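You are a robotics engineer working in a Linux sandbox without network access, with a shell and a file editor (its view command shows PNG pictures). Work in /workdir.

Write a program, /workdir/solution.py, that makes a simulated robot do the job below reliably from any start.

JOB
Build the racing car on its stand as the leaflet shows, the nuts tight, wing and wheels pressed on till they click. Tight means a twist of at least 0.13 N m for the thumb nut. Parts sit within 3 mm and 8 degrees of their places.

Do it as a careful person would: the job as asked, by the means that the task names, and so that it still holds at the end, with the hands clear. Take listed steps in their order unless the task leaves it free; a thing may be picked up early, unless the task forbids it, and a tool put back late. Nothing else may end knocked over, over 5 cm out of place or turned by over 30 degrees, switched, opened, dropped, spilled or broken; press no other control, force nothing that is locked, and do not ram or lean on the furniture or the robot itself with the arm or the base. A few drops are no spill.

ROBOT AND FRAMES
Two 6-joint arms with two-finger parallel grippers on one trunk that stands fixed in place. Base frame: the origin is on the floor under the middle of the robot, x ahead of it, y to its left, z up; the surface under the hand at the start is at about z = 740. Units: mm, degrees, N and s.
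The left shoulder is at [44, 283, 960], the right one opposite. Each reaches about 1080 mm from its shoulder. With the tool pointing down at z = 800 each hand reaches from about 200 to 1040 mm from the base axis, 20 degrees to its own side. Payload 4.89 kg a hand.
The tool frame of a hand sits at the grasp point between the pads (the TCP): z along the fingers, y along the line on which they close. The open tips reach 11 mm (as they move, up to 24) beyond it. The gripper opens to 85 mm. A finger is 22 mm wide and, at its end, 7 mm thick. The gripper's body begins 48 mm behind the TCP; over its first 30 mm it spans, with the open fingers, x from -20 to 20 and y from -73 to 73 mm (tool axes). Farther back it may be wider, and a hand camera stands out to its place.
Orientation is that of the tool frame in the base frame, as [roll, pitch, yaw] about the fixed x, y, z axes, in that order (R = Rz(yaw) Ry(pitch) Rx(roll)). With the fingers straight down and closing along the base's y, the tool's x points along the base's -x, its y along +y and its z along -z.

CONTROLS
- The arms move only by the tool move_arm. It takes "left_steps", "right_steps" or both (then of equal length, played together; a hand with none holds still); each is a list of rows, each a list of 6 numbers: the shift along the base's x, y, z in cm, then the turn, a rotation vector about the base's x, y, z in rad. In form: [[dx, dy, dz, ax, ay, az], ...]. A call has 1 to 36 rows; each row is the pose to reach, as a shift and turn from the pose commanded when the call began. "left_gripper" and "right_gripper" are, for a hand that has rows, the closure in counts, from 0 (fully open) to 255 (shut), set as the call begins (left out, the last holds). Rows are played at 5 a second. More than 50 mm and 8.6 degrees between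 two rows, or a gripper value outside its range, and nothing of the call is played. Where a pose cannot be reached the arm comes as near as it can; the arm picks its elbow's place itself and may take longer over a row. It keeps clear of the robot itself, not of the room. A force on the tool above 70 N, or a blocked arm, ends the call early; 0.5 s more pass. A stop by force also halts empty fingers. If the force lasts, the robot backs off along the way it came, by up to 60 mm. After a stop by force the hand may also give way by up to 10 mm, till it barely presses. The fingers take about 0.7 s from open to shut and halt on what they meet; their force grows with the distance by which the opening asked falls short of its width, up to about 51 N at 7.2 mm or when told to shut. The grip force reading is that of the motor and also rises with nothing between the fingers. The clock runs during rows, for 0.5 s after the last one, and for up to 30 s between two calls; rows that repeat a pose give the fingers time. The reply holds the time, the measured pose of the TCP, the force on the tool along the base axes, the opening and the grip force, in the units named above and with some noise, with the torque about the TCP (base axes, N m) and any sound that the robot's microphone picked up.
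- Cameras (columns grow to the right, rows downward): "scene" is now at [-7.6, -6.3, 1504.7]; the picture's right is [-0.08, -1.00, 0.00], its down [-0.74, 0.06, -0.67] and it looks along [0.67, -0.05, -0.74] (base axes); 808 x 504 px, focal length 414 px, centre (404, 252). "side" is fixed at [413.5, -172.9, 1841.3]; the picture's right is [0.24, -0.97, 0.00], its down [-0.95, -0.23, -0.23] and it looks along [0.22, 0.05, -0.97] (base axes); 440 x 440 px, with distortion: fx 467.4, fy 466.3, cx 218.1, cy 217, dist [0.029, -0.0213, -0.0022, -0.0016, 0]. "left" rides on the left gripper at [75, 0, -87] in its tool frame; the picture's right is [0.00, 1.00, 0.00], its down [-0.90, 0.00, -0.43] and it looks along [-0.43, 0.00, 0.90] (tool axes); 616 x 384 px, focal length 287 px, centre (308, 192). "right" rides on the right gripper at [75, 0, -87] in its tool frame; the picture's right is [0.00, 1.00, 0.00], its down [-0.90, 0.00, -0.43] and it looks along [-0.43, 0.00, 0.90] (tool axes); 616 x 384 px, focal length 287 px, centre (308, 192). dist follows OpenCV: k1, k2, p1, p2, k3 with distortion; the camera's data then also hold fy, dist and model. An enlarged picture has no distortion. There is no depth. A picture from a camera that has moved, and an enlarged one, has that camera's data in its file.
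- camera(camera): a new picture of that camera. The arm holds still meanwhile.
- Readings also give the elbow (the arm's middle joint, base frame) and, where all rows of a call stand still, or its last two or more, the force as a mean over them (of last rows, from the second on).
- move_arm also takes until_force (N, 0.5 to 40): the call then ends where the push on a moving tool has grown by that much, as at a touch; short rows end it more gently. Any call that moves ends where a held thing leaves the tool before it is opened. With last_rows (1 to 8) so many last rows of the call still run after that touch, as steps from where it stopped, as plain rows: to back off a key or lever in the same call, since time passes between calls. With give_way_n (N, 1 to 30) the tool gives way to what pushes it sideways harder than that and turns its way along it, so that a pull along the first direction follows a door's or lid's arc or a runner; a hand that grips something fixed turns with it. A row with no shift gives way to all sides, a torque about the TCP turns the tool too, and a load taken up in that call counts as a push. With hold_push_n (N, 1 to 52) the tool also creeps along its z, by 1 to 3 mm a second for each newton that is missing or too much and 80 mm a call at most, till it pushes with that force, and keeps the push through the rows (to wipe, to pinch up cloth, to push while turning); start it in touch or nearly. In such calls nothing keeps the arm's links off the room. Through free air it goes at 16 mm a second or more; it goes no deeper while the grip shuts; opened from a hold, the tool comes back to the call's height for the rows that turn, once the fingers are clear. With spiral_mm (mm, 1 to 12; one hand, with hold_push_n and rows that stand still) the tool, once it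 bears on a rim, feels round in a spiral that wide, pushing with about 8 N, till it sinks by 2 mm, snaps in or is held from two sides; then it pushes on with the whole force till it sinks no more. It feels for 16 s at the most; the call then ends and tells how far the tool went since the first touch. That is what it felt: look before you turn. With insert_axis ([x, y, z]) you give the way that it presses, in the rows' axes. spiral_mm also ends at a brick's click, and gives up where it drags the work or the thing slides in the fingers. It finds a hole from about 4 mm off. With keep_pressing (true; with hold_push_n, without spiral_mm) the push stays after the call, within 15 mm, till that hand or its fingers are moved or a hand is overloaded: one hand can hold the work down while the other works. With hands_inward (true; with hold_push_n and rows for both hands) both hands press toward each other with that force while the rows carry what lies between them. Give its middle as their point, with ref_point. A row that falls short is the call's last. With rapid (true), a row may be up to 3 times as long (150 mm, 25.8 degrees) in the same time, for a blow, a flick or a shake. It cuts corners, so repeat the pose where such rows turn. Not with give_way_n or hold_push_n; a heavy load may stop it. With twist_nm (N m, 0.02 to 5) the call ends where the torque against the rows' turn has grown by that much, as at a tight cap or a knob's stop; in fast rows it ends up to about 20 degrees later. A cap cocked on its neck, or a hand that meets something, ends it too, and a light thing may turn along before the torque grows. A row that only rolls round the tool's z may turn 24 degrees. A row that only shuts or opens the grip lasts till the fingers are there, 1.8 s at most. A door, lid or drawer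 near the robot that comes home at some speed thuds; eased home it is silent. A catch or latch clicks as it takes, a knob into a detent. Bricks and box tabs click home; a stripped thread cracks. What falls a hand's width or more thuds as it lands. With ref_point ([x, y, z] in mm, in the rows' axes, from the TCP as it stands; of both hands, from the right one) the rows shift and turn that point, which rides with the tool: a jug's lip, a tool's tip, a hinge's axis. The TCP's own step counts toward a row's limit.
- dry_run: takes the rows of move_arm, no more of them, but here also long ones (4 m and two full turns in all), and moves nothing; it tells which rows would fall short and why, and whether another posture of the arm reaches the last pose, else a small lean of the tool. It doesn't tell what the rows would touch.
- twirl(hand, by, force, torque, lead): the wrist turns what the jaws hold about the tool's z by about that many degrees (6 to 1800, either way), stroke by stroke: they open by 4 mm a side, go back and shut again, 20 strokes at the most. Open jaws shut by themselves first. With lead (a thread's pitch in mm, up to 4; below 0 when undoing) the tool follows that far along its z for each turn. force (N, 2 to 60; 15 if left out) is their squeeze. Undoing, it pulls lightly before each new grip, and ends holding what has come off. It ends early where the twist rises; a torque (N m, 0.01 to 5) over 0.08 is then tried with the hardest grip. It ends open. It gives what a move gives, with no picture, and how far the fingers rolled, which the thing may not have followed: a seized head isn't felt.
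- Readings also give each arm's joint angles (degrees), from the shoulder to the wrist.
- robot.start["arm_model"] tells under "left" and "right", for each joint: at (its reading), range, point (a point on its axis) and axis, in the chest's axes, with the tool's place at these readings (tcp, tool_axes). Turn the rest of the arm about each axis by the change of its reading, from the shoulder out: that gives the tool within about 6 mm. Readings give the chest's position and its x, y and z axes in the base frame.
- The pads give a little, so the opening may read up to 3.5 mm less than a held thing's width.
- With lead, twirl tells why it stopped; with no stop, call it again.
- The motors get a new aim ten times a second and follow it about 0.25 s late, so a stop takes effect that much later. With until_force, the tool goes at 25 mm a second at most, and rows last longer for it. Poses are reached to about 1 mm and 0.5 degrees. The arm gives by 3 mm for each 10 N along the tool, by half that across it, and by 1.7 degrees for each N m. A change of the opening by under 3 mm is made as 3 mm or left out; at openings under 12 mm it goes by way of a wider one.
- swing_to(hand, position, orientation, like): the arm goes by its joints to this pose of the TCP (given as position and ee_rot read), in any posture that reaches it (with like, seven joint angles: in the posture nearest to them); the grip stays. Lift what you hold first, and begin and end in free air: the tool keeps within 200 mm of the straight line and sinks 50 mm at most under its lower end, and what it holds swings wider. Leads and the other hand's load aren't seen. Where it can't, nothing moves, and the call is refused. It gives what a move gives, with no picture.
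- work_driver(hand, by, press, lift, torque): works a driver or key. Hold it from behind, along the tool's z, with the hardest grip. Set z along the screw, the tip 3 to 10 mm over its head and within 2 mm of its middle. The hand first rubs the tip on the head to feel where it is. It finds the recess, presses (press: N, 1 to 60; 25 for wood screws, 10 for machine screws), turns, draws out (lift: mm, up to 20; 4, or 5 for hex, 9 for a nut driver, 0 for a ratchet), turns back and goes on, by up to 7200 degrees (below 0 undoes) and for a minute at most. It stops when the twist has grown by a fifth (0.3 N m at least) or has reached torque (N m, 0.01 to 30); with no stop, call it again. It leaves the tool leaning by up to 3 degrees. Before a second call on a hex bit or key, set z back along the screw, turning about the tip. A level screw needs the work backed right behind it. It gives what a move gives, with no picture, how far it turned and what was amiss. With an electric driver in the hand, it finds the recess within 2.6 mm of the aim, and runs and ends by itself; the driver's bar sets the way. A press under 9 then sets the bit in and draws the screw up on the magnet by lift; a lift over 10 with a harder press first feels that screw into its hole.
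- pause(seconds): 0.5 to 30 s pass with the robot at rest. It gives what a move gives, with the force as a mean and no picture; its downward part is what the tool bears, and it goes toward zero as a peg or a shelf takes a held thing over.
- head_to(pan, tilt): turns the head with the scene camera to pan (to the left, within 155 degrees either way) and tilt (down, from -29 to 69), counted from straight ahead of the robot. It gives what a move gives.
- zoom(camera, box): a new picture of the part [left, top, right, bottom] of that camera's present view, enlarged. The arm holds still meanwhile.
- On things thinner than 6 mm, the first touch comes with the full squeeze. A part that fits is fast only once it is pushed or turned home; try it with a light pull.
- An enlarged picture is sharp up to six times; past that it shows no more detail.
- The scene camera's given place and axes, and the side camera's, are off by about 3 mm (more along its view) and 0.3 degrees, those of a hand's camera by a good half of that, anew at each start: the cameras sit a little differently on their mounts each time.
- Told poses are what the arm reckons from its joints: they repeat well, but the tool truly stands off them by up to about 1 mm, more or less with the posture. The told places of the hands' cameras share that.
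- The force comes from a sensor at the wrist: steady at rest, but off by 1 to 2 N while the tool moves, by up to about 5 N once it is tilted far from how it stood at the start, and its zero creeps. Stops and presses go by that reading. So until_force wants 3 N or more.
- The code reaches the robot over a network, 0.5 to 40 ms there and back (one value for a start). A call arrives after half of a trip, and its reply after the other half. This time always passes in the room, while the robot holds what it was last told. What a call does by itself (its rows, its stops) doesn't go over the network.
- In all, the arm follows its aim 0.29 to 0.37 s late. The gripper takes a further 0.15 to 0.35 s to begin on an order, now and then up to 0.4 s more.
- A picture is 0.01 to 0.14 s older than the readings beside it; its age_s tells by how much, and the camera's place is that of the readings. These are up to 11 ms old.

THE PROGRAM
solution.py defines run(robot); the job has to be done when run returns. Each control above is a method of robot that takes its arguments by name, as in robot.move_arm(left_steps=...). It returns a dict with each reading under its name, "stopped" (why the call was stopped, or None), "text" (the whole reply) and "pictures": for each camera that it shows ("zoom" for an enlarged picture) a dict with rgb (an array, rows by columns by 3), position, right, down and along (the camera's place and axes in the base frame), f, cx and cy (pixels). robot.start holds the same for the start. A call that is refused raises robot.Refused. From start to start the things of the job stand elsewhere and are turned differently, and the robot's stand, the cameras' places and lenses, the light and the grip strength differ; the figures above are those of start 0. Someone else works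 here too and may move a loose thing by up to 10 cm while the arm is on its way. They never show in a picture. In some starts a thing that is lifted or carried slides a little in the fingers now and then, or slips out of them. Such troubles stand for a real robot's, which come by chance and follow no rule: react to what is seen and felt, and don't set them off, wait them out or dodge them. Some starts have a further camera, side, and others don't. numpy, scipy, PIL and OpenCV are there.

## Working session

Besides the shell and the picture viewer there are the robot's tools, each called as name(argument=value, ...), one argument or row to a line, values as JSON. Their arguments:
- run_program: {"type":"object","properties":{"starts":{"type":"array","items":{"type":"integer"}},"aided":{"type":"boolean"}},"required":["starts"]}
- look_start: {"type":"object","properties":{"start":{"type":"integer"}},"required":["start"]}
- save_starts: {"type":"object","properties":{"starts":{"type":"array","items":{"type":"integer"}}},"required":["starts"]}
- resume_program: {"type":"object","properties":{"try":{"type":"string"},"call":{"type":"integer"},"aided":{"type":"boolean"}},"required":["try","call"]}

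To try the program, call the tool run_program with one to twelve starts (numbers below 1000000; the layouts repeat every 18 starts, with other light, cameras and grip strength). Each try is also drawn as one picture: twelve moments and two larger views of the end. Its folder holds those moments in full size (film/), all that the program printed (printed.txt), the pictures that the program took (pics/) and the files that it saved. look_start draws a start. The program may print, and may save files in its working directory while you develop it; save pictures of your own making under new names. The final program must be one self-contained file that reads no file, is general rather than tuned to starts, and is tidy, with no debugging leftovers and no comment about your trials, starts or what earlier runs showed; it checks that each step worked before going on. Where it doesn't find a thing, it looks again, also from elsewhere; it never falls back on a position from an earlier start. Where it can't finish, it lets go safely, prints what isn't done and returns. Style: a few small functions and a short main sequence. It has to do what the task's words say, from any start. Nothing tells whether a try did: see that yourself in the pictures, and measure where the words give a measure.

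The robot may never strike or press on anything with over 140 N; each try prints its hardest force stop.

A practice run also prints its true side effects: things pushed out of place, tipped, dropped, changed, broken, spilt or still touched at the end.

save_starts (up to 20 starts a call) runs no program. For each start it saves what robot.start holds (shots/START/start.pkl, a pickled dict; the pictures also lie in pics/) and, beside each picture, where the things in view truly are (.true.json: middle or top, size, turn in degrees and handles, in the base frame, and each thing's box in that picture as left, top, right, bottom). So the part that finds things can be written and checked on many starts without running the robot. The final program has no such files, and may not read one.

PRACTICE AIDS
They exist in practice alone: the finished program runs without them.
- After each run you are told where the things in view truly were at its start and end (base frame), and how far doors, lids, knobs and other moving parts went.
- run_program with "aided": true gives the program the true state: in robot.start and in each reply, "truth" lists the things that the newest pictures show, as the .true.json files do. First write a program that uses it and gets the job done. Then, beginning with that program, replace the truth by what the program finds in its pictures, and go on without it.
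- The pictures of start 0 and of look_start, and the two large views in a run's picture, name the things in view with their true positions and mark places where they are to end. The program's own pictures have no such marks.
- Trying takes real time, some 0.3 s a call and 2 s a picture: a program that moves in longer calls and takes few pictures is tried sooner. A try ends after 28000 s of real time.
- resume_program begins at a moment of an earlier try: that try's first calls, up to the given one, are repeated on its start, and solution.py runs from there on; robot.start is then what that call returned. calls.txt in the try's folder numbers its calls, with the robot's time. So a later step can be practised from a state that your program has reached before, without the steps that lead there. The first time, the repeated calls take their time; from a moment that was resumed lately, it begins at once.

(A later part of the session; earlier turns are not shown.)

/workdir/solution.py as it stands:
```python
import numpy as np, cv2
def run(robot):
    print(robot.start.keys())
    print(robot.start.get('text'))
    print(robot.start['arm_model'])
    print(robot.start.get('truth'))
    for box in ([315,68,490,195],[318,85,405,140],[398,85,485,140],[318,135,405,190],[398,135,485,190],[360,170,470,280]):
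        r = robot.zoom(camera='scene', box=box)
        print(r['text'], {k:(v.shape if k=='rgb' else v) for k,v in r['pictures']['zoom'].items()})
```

View /tmp/m0.png

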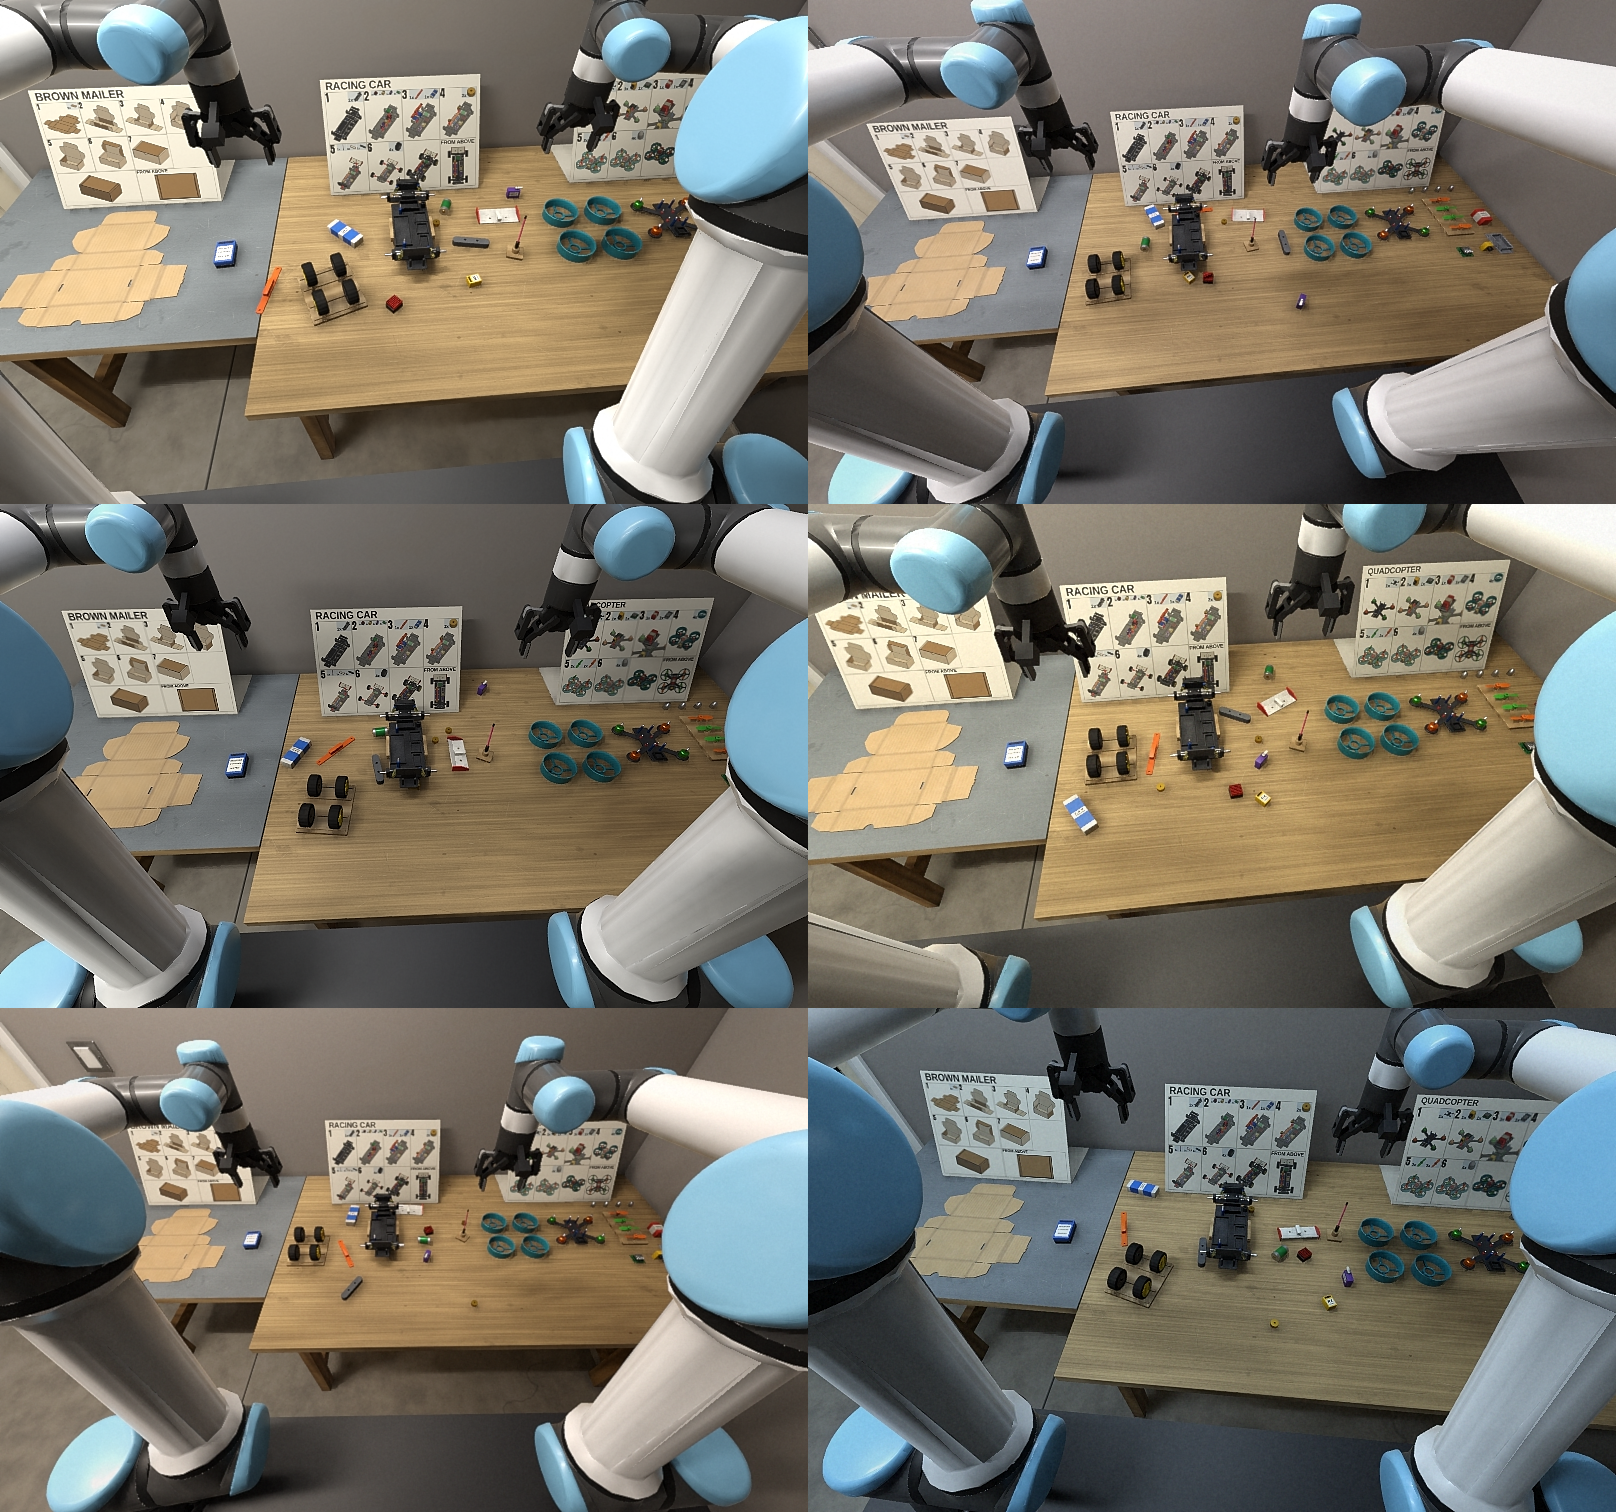

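View /tmp/m1.png

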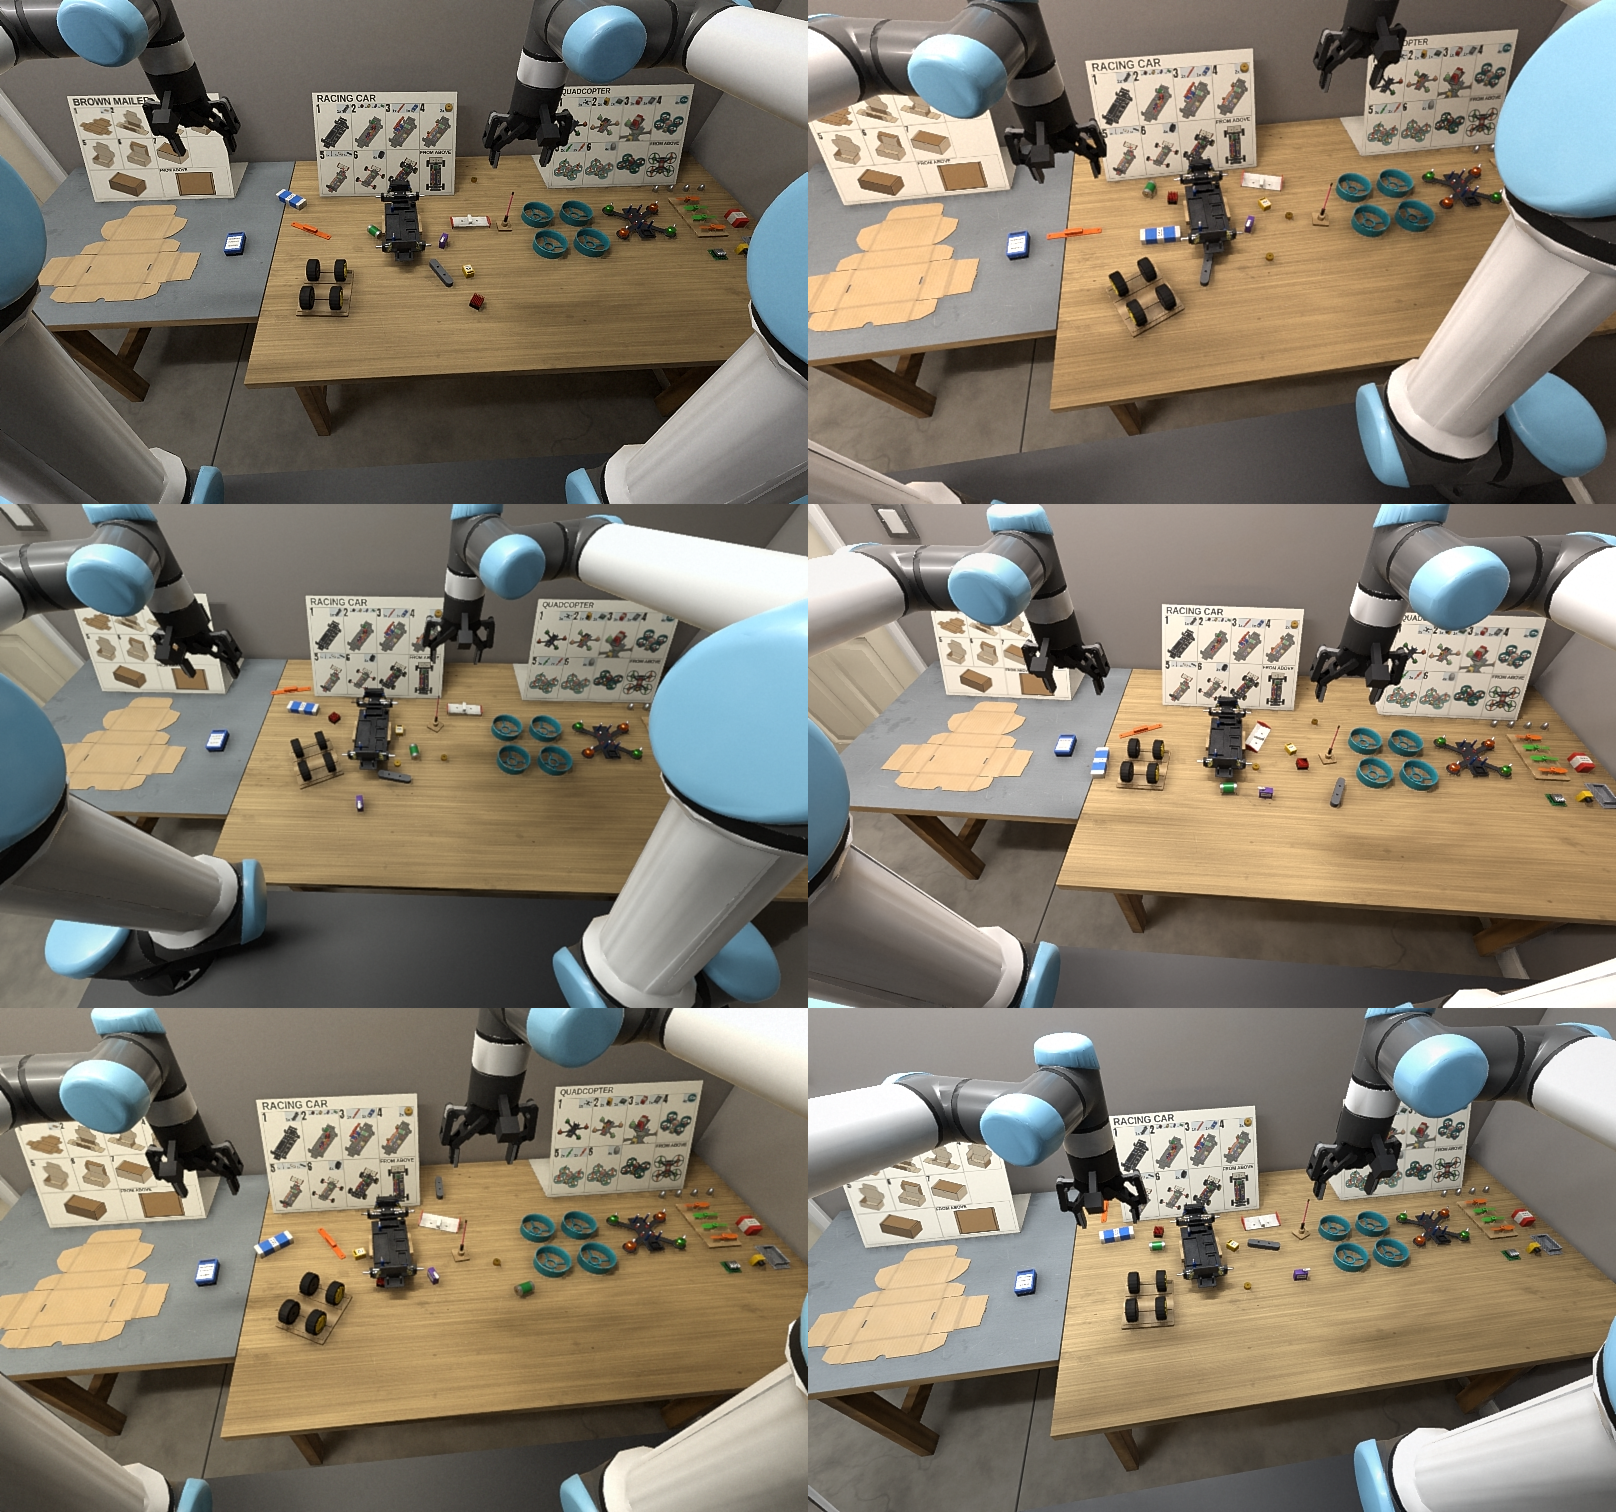

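View /tmp/m2.png

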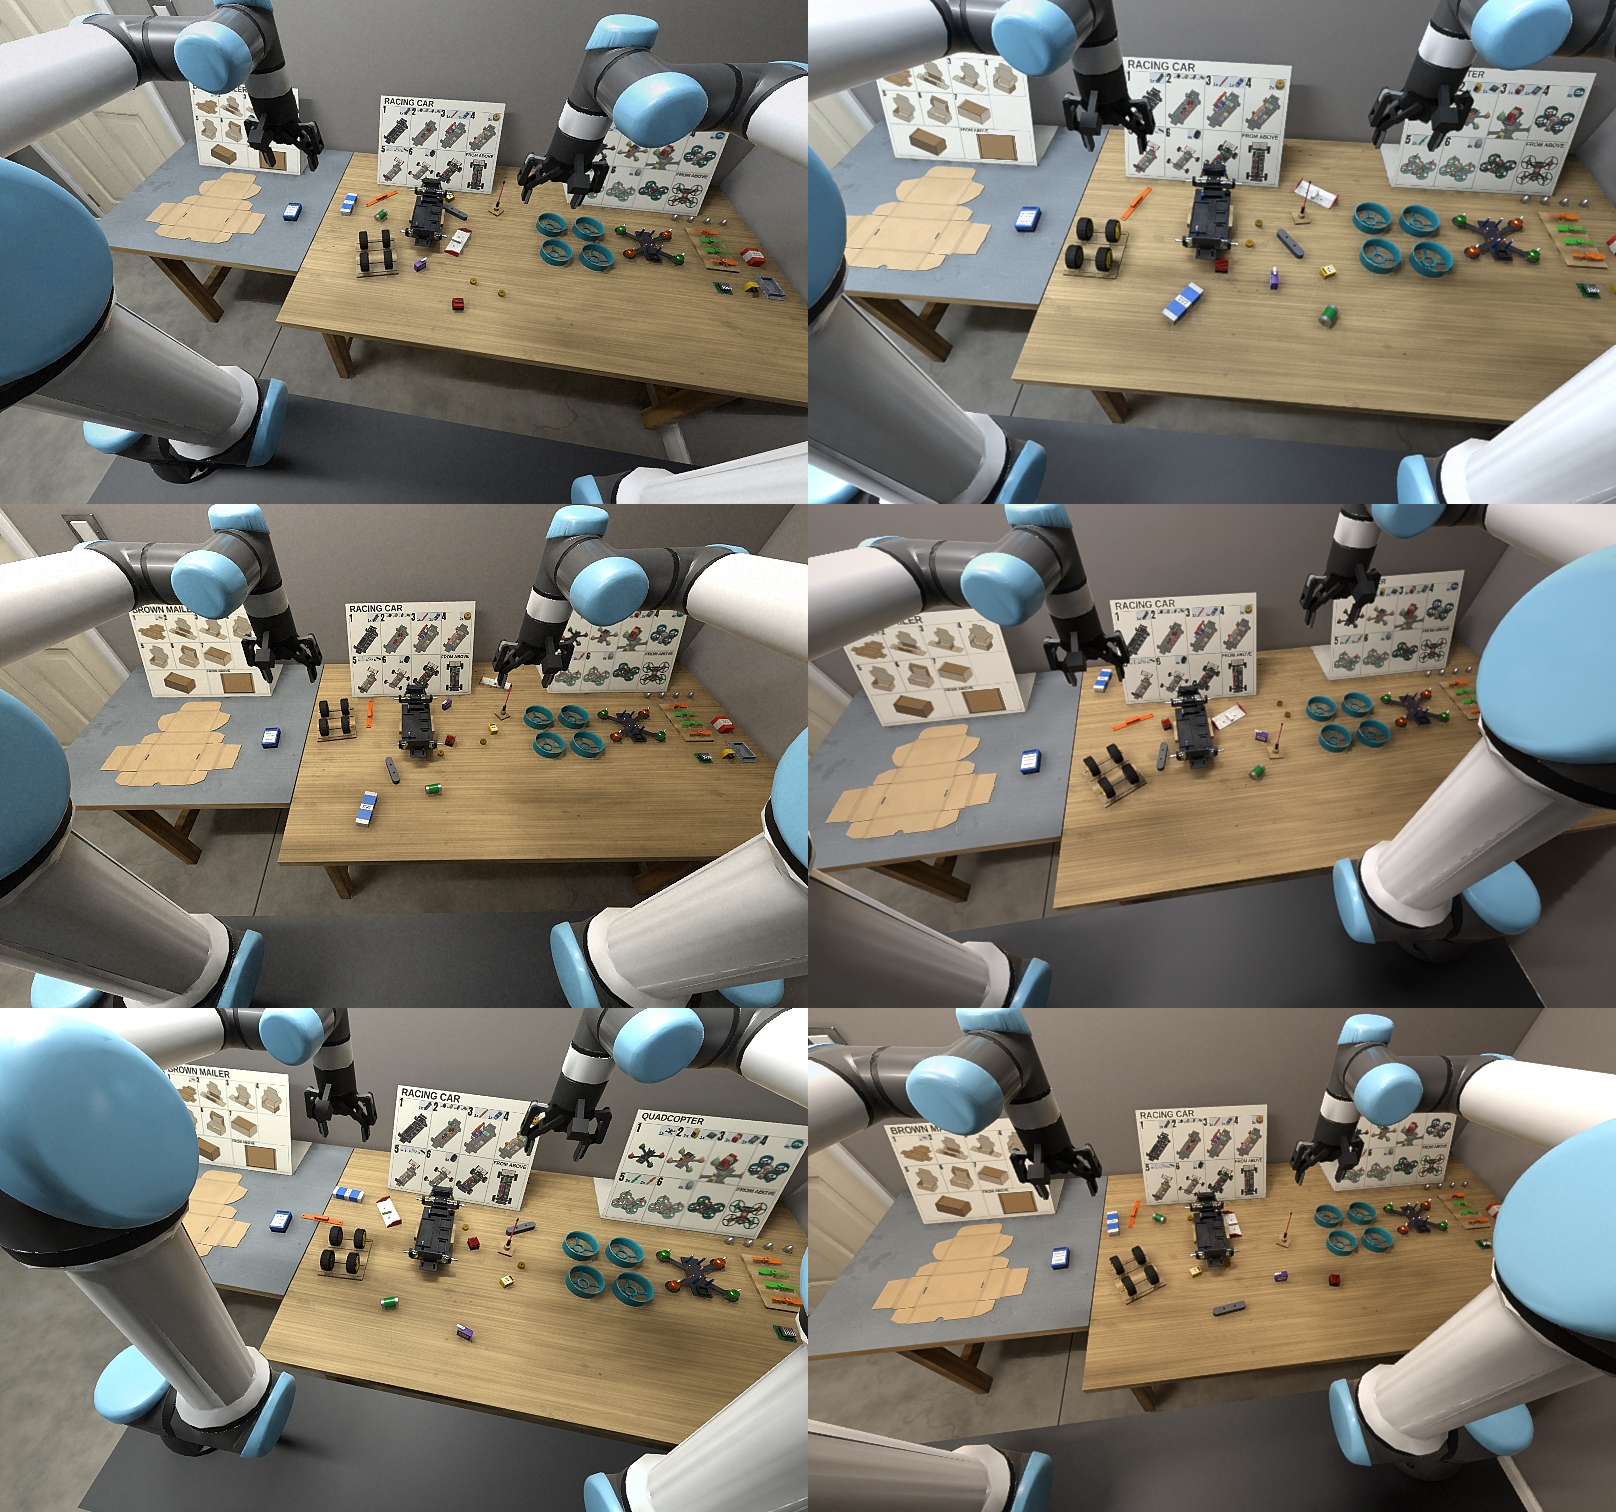

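```bash
cd /workdir; grep -B12 -A3 "car chassis" /tmp/a.txt | grep -E "==|chassis"; grep "chassis" shots/*/pics/*.true.json -l; awk '/==/{s=$3} /thumb nut/{c[s]++} END{for(k in c) if(c[k]<2) print k, c[k]}' /tmp/a.txt; which gcc g++ cc clang; python3 -m pip list 2>/dev/null
```

```text
== start 11 ['scene', 'right', 'left', 'side'] [552.5, 94.0, 1047.6] [502.8, -325.3, 1101.2] [-8.6, 46.9] [  -7.2  -11.9 1506.3] 380.8 286.6
    car chassis [714.0, -90.0, 811.0] [111.0, 267.0, 61.0] -90.0 0 [780.0, 841.0] 
shots/11/pics/000_left.true.json
shots/11/pics/000_right.true.json
shots/11/pics/000_scene.true.json
shots/11/pics/000_side.true.json
0 1
10 1
11 1which: no gcc in (/usr/local/sbin:/usr/local/bin:/usr/sbin:/usr/bin:/sbin:/bin)
which: no g++ in (/usr/local/sbin:/usr/local/bin:/usr/sbin:/usr/bin:/sbin:/bin)
which: no cc in (/usr/local/sbin:/usr/local/bin:/usr/sbin:/usr/bin:/sbin:/bin)
which: no clang in (/usr/local/sbin:/usr/local/bin:/usr/sbin:/usr/bin:/sbin:/bin)
```

```bash
mkdir -p /workdir/dev; cd /workdir; cat > dev/xlib.py <<'EOF'
import numpy as np, cv2, pickle
from scipy.spatial.transform import Rotation as Rot
def rz(d): return Rot.from_euler('z',d,degrees=True).as_matrix()
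def ry(d): return Rot.from_euler('y',d,degrees=True).as_matrix()
def rx(d): return Rot.from_euler('x',d,degrees=True).as_matrix()
DOWN=np.diag([-1.,1,-1])
CAMP=np.array([75.,0,-87]); CAMA=np.array([-0.4305,0,0.9026])
class X:
    def __init__(s,robot):
        s.r=robot; s.last=robot.start; s.log=[]
    def pose(s,h):
        return np.array(s.last[h+'_position'],float), Rot.from_euler('xyz',s.last[h+'_ee_rot'],degrees=True).as_matrix()
    def rows(s,h,p,R,step=40,ang=8):
        p0,R0=s.pose(h); d=np.array(p,float)-p0; w=Rot.from_matrix(R@R0.T).as_rotvec()
        n=int(max(1,np.ceil(np.linalg.norm(d)/step),np.ceil(np.degrees(np.linalg.norm(w))/ang)))
        return [list(d/10*k/n)+list(w*k/n) for k in range(1,n+1)]
    def go(s,h,p,R=None,step=40,grip=None,hold=1,**kw):
        if R is None: R=s.pose(h)[1]
        while True:
            rows=s.rows(h,p,R,step); more=len(rows)+hold>36
            rows=rows[:30] if more else rows+[rows[-1]]*hold
            a={h+'_steps':rows}
            if grip is not None: a[h+'_gripper']=int(grip)
            s.last=s.r.move_arm(**a,**kw)
            if s.last['stopped']: print('STOP',s.last['stopped'])
            if not more or s.last['stopped']: return s.last
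    def look(s,h,target,dist,yaw=0,tilt=0):
        """camera axis through target, tilted from the vertical by tilt"""
        R=rz(yaw)@ry(25.5-tilt)@DOWN
        c=np.array(target,float)-R@CAMA*dist
        return s.go(h,c-R@CAMP,R)
    def pic(s,cam,tag=''):
        r=s.r.camera(camera=cam); p=r['pictures'][cam]; s.keep(p,tag,r); return p
    def zoom(s,cam,box,tag=''):
        r=s.r.zoom(camera=cam,box=[int(round(v)) for v in box]); p=r['pictures']['zoom']; s.keep(p,tag,r); return p
    def keep(s,p,tag,r):
        s.log.append(dict(p,tag=tag,state={k:v for k,v in s.last.items() if k not in('pictures','text','arm_model')},truth=r.get('truth')))
    def save(s): pickle.dump(s.log,open('log.pkl','wb'))
def project(p,P):
    d=np.atleast_2d(P)-p['position']; z=d@p['along']
    return np.c_[p['cx']+p['f']*(d@p['right'])/z,p['cy']+p['f']*(d@p['down'])/z]
EOF
cat > dev/e1.py <<'EOF'
def run(robot):
    x=X(robot); C=np.array([714,-90,800.])
    x.go('left',[520,330,1080])
    x.look('right',[950,-90,880],330,0,55)
    print(x.last['text']); print(x.last.keys(), x.last['pictures'].keys())
    p=x.pic('right','leaf')
    for box in ([130,0,490,225],[150,0,310,100],[290,0,450,100],[150,90,310,190],[290,90,450,190]):
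        x.zoom('right',box,'leafz')
    for yaw,tilt in ((0,0),(0,35),(90,0),(90,35),(-90,0),(-90,35),(45,30),(-45,30)):
        x.look('right',C,290,yaw,tilt)
        print(yaw,tilt,x.last['right_position'],x.last['right_joint angles'])
        p=x.pic('right','ch')
        for dx in (-75,75):
            u,v=project(p,C+[dx,0,0])[0]
            x.zoom('right',[u-120,v-75,u+120,v+75],'chz')
        if yaw==90 and tilt==35: x.look('right',C,290,0,20)
    x.save()
EOF
cat dev/xlib.py dev/e1.py > solution.py
```

```text
(no output)
```

run_program(
  starts=[11],
  aided=true,
)

```text
start 11: the program ran to its end; ended at 32 s after 41 calls; force stops 0; side effects: none; picture: runs/003_start11/film.png
truly, at the start (base frame, mm): car battery middle [835.0, 137.0, 751.0], turned 6.0 degrees; finned controller middle [830.0, 18.0, 751.0], turned 75.0 degrees; small receiver middle [742.0, -185.0, 749.0], turned -49.0 degrees; steering servo middle [604.0, -342.0, 757.0], turned -2.0 degrees; car motor middle [771.0, 25.0, 753.0], turned 87.0 degrees; battery strap middle [977.0, 178.0, 747.0], turned -92.0 degrees; front bumper middle [734.0, -273.0, 748.0], turned -110.0 degrees; aerial tube middle [768.0, -394.0, 808.0], turned -62.0 degrees; racing wheel middle [542.0, 94.0, 776.0], turned -4.0 degrees; racing wheel middle [537.0, 27.0, 776.0], turned 176.0 degrees; racing wheel middle [626.0, 88.0, 776.0], turned -4.0 degrees; racing wheel middle [621.0, 20.0, 776.0], turned 176.0 degrees; thumb nut middle [594.0, -195.0, 746.0], turned 29.0 degrees; rear wing middle [833.0, -289.0, 750.0], turned -87.0 degrees; wheel board middle [580.0, 57.0, 746.0], turned -94.0 degrees; car chassis middle [714.0, -90.0, 811.0], turned -90.0 degrees
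truly, at the end (base frame, mm): car battery middle [835.0, 137.0, 751.0], turned 6.0 degrees; finned controller middle [830.0, 18.0, 751.0], turned 75.0 degrees; small receiver middle [742.0, -185.0, 749.0], turned -49.0 degrees; steering servo middle [604.0, -342.0, 757.0], turned -2.0 degrees; car motor middle [771.0, 25.0, 753.0], turned 87.0 degrees; battery strap middle [977.0, 178.0, 747.0], turned -92.0 degrees; front bumper middle [734.0, -273.0, 748.0], turned -110.0 degrees; aerial tube middle [768.0, -394.0, 808.0], turned -62.0 degrees; racing wheel middle [542.0, 94.0, 776.0], turned -4.0 degrees; racing wheel middle [537.0, 27.0, 776.0], turned 176.0 degrees; racing wheel middle [626.0, 88.0, 776.0], turned -4.0 degrees; racing wheel middle [621.0, 20.0, 776.0], turned 176.0 degrees; thumb nut middle [594.0, -195.0, 746.0], turned 29.0 degrees; rear wing middle [833.0, -289.0, 750.0], turned -87.0 degrees; car chassis middle [714.0, -90.0, 811.0], turned -90.0 degrees; wheel board middle [580.0, 57.0, 746.0], turned -94.0 degrees
truly, parts that move: brown mailer right inner wall turns from 90 (shut) to 0 (open) degrees: -0 at the start, -0 to -0 on the way, -0 at the end
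t: 5.2
left_position: [519.9, 330.2, 1080.3]
left_ee_rot: [-180.0, 0.0, -179.9]
left_contact_force: [0.4, 0.0, 0.1]
left_wrist_torque: [0.01, 0.05, -0.01]
left_opening: 85.2
left_grip_force: 0.1
left_joint angles: [-5.6, -5.2, 0.0, 104.1, 98.9, 90.0, -5.5]
left_elbow: [23.1, 409.0, 1382.9]
right_position: [787.5, -90.0, 1030.3]
right_ee_rot: [179.9, 29.4, -180.0]
right_contact_force: [0.0, 0.2, -0.4]
right_wrist_torque: [-0.07, 0.01, -0.03]
right_opening: 85.2
right_grip_force: 0.1
right_joint angles: [17.3, 31.3, 0.0, 77.9, 137.5, 98.3, 15.2]
right_elbow: [269.0, -348.1, 1323.0]
right joints allow a turn about the tool's z of: [160.0, -190.0]
chest position: [-0.0, -0.1, 960.0]
chest axes: [[1.0, 0.0001, 0.0], [-0.0001, 1.0, 0.0001], [0.0, -0.0001, 1.0]]
head pan, tilt: [-8.6, 46.9]
dict_keys(['stopped', 'text', 't', 'left_position', 'left_ee_rot', 'left_contact_force', 'left_wrist_torque', 'left_opening', 'left_grip_force', 'left_joint angles', 'left_elbow', 'right_position', 'right_ee_rot', 'right_contact_force', 'right_wrist_torque', 'right_opening', 'right_grip_force', 'right_joint angles', 'right_elbow', "right joints allow a turn about the tool's z of", 'chest position', 'chest axes', 'head pan, tilt', 'truth', 'pictures']) dict_keys([])
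0 0 [744.1, -90.7, 979.1] [13.7, 59.7, 0.0, 20.7, 55.5, 84.4, 12.4]
0 35 [636.0, -89.7, 963.6] [19.3, 22.3, 0.0, 92.8, 124.2, 93.1, 19.0]
90 0 [714.4, -59.9, 979.7] [25.7, 45.5, 0.0, 50.2, 84.0, 112.7, -61.7]
90 35 [713.9, -167.6, 964.9] [6.8, 28.8, 0.0, 80.7, 110.7, 80.6, -83.1]
-90 0 [714.2, -120.8, 979.1] [5.2, 28.6, 0.0, 82.5, 113.6, 64.3, 95.9]
-90 35 [713.6, -11.8, 964.0] [24.8, 43.7, 0.0, 54.7, 94.4, 98.9, 114.9]
45 30 [669.3, -134.6, 971.0] [12.8, 24.5, 0.0, 86.6, 114.9, 87.8, -32.1]
-45 30 [669.6, -45.4, 969.7] [22.2, 31.7, 0.0, 75.1, 108.5, 94.1, 67.1]
```

```bash
cd /workdir; ls runs runs/*11 runs/*11/pics | head -90 | tr '\n' ' '; cat runs/*11/calls.txt | cut -c1-150 | head
```

```text
runs: 002_start0 003_start11  runs/003_start11: calls.txt film film.png log.pkl pics printed.txt solution.py  runs/003_start11/pics: 000_left.json 000_left.png 000_right.json 000_right.png 000_scene.json 000_scene.png 000_side.json 000_side.png 004_right.json 004_right.png 005_zoom.json 005_zoom.png 006_zoom.json 006_zoom.png 007_zoom.json 007_zoom.png 008_zoom.json 008_zoom.png 009_zoom.json 009_zoom.png 011_right.json 011_right.png 012_zoom.json 012_zoom.png 013_zoom.json 013_zoom.png 015_right.json 015_right.png 016_zoom.json 016_zoom.png 017_zoom.json 017_zoom.png 020_right.json 020_right.png 021_zoom.json 021_zoom.png 022_zoom.json 022_zoom.png 024_right.json 024_right.png 025_zoom.json 025_zoom.png 026_zoom.json 026_zoom.png 030_right.json 030_right.png 031_zoom.json 031_zoom.png 032_zoom.json 032_zoom.png 035_right.json 035_right.png 036_zoom.json 036_zoom.png 037_zoom.json 037_zoom.png 039_right.json 039_right.png 040_zoom.json 040_zoom.png 041_zoom.json 041_zoom.png 044_right.json 044_right.png 045_zoom.json 045_zoom.png 046_zoom.json 046_zoom.png 1 2.3 s move_arm
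2 5.2 s move_arm
3 5.2 s camera
4 5.3 s zoom
5 5.3 s zoom
6 5.3 s zoom
7 5.4 s zoom
8 5.4 s zoom
9 7.7 s move_arm
10 7.7 s camera
```

```bash
cd /workdir; cat > dev/mont.py <<'EOF'
import sys, cv2, numpy as np
# usage: mont.py out cols [r] files...
out,cols=sys.argv[1],int(sys.argv[2]); fs=sys.argv[3:]
rot=fs[0]=='r'
if rot: fs=fs[1:]
ims=[cv2.imread(f) for f in fs]
h=max(i.shape[0] for i in ims); w=max(i.shape[1] for i in ims)
o=[]
for f,i in zip(fs,ims):
    if rot: i=i[::-1,::-1]
    c=np.zeros((h,w,3),np.uint8); c[:i.shape[0],:i.shape[1]]=i
    cv2.putText(c,f.split('/')[-1][:-4],(3,14),0,0.45,(0,255,255),1); o.append(c)
while len(o)%cols: o.append(o[0]*0)
cv2.imwrite(out,np.vstack([np.hstack(o[k:k+cols]) for k in range(0,len(o),cols)]))
EOF
P=runs/003_start11/pics; python3 dev/mont.py /tmp/a.png 2 r $P/004_right.png $P/00[5-9]_zoom.png; python3 dev/mont.py /tmp/b.png 3 r $P/01[1-7]_*.png $P/02[0-6]_*.png
```

```text
(no output)
```

View /tmp/a.png

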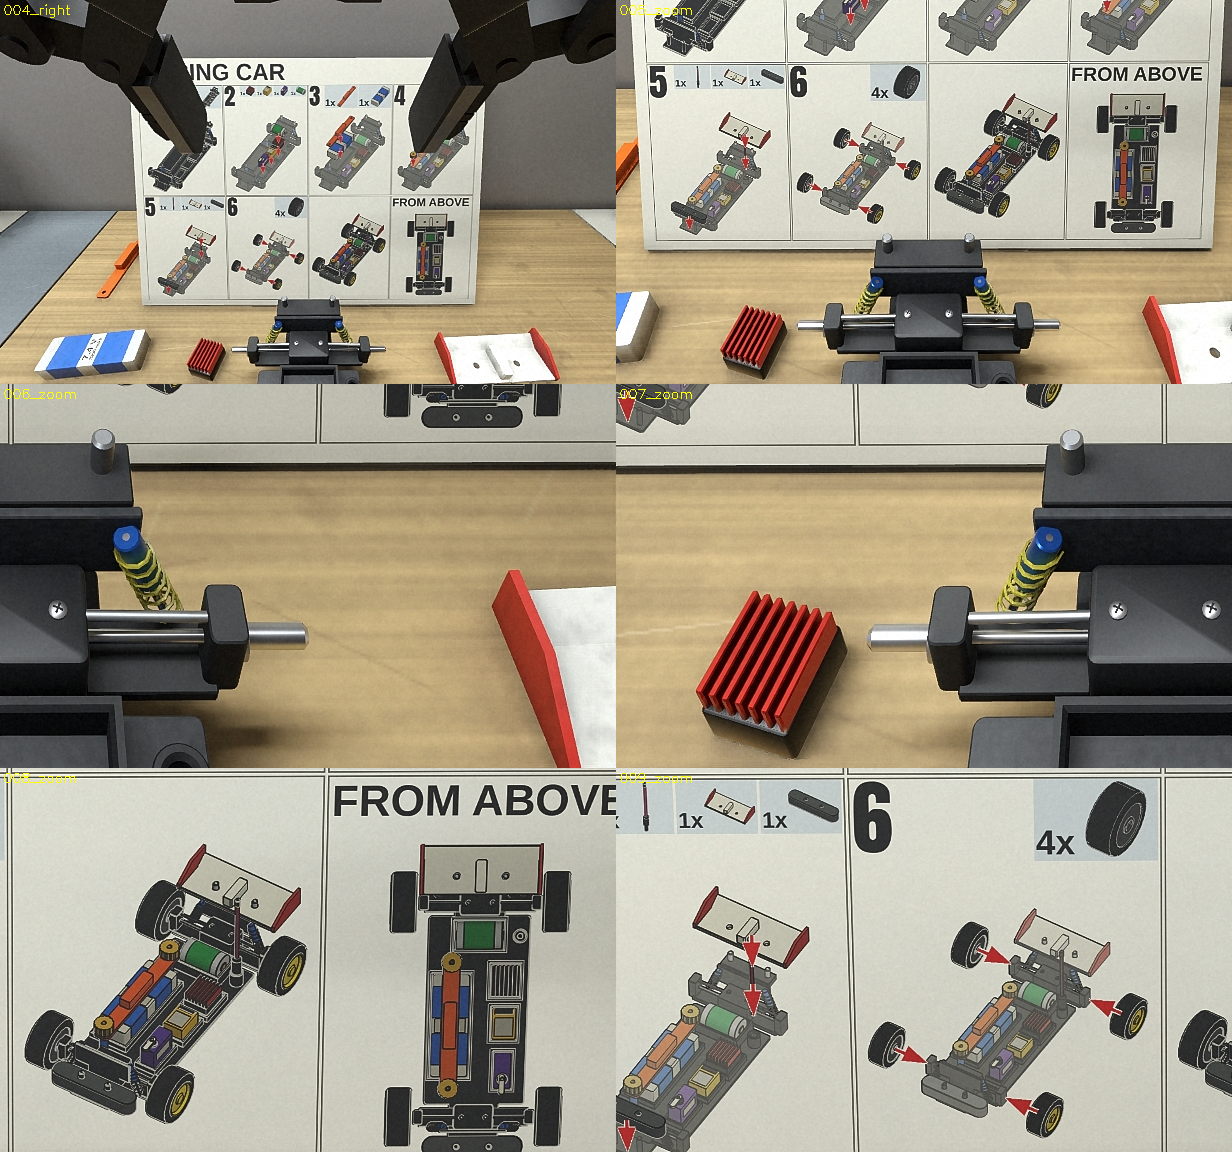

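View /tmp/b.png

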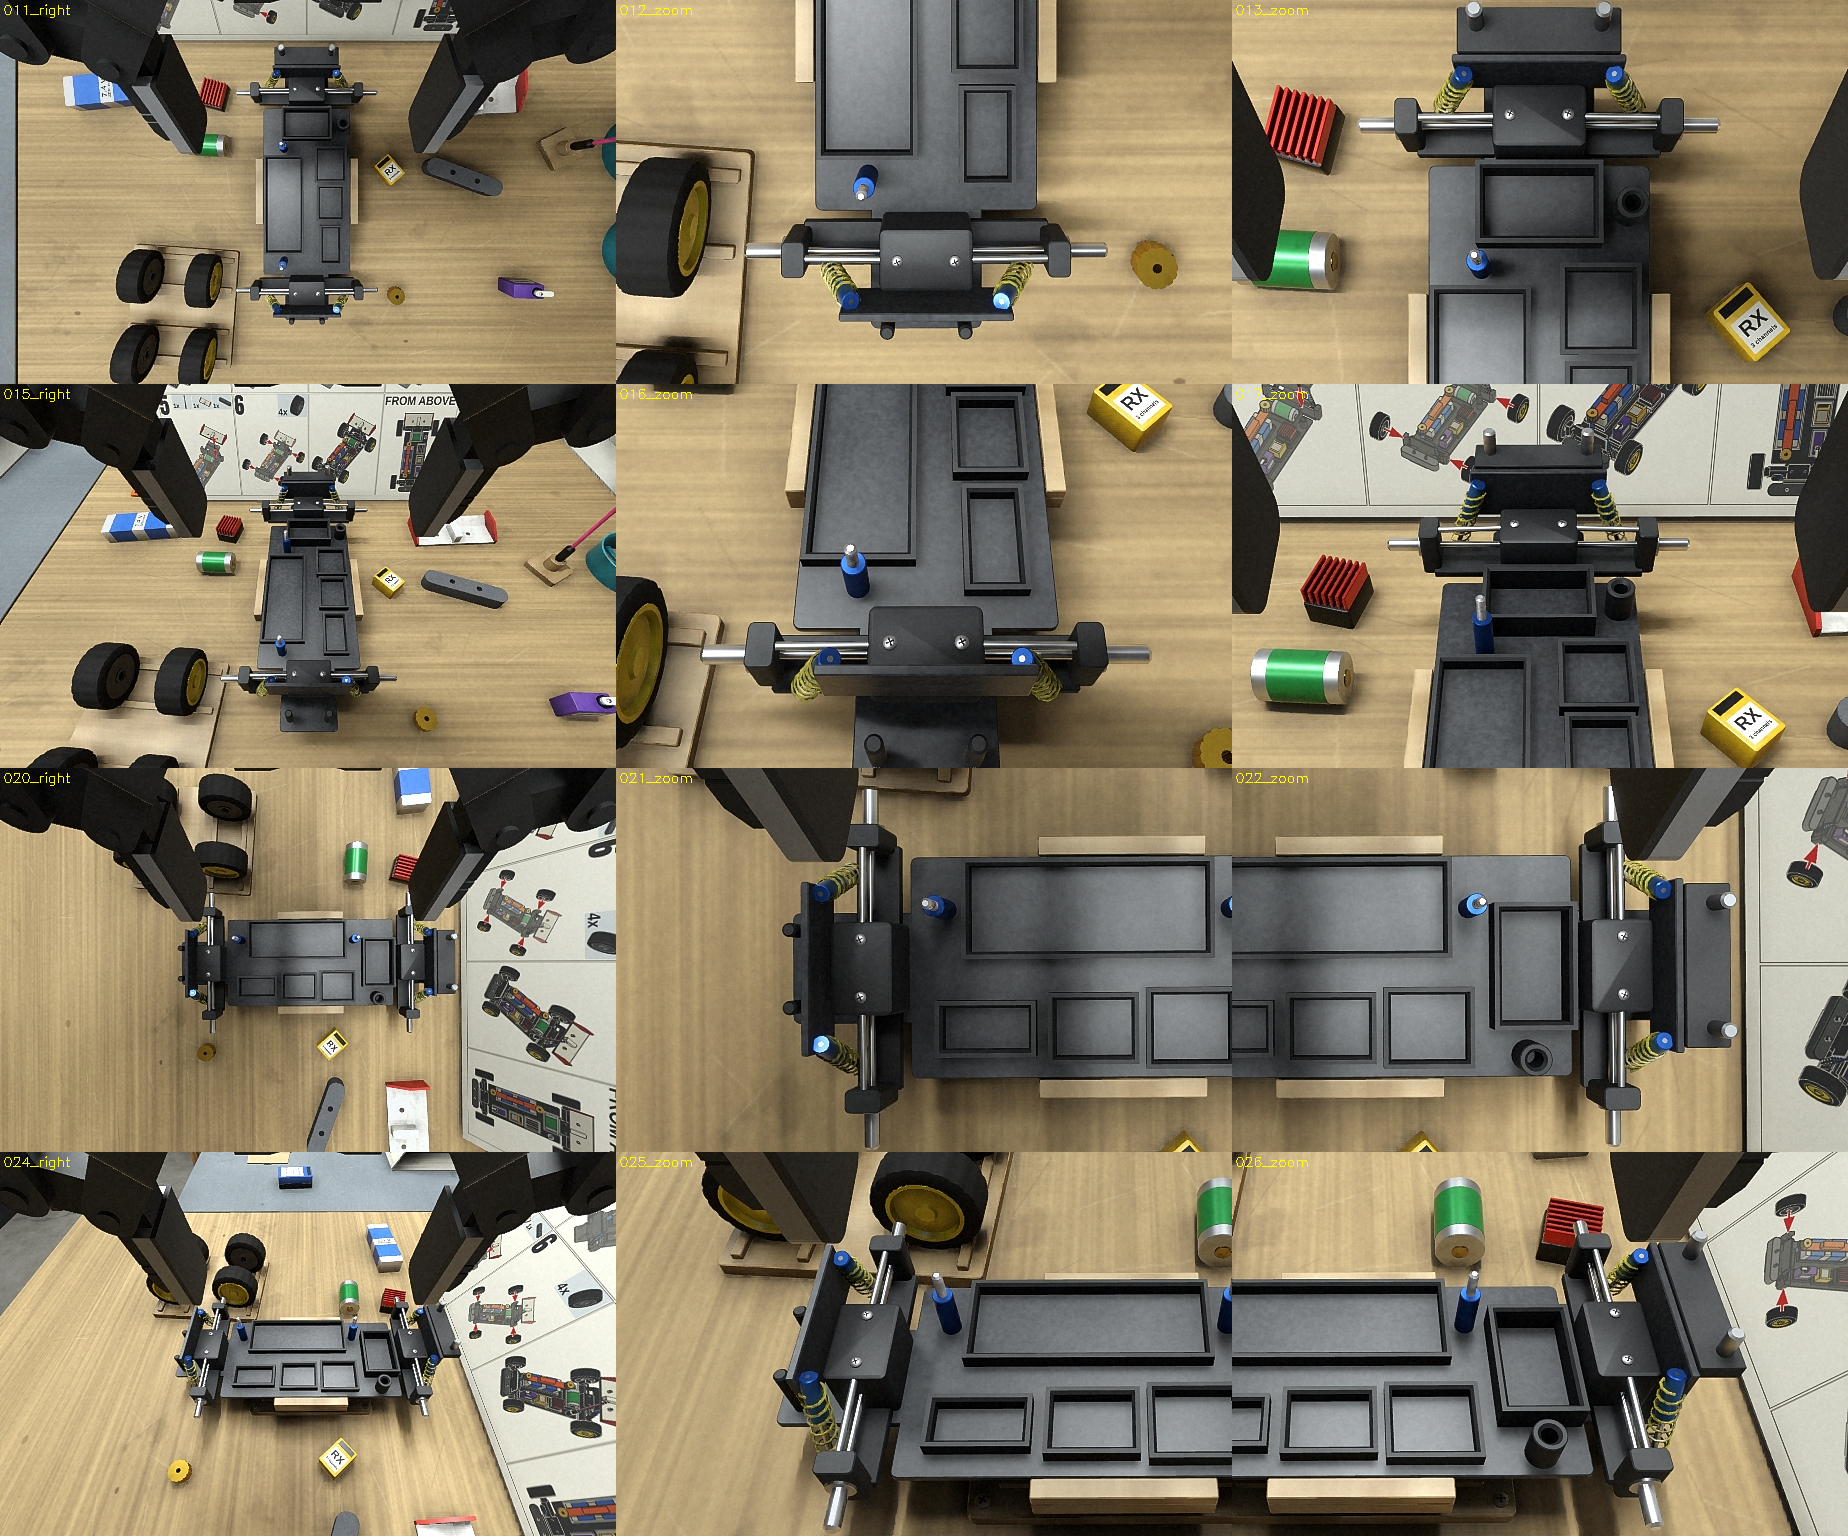

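```bash
cd /workdir; P=runs/003_start11/pics; python3 dev/mont.py /tmp/b.png 3 r $P/03[5-9]_*.png $P/04[0-6]_*.png
```

```text
(no output)
```

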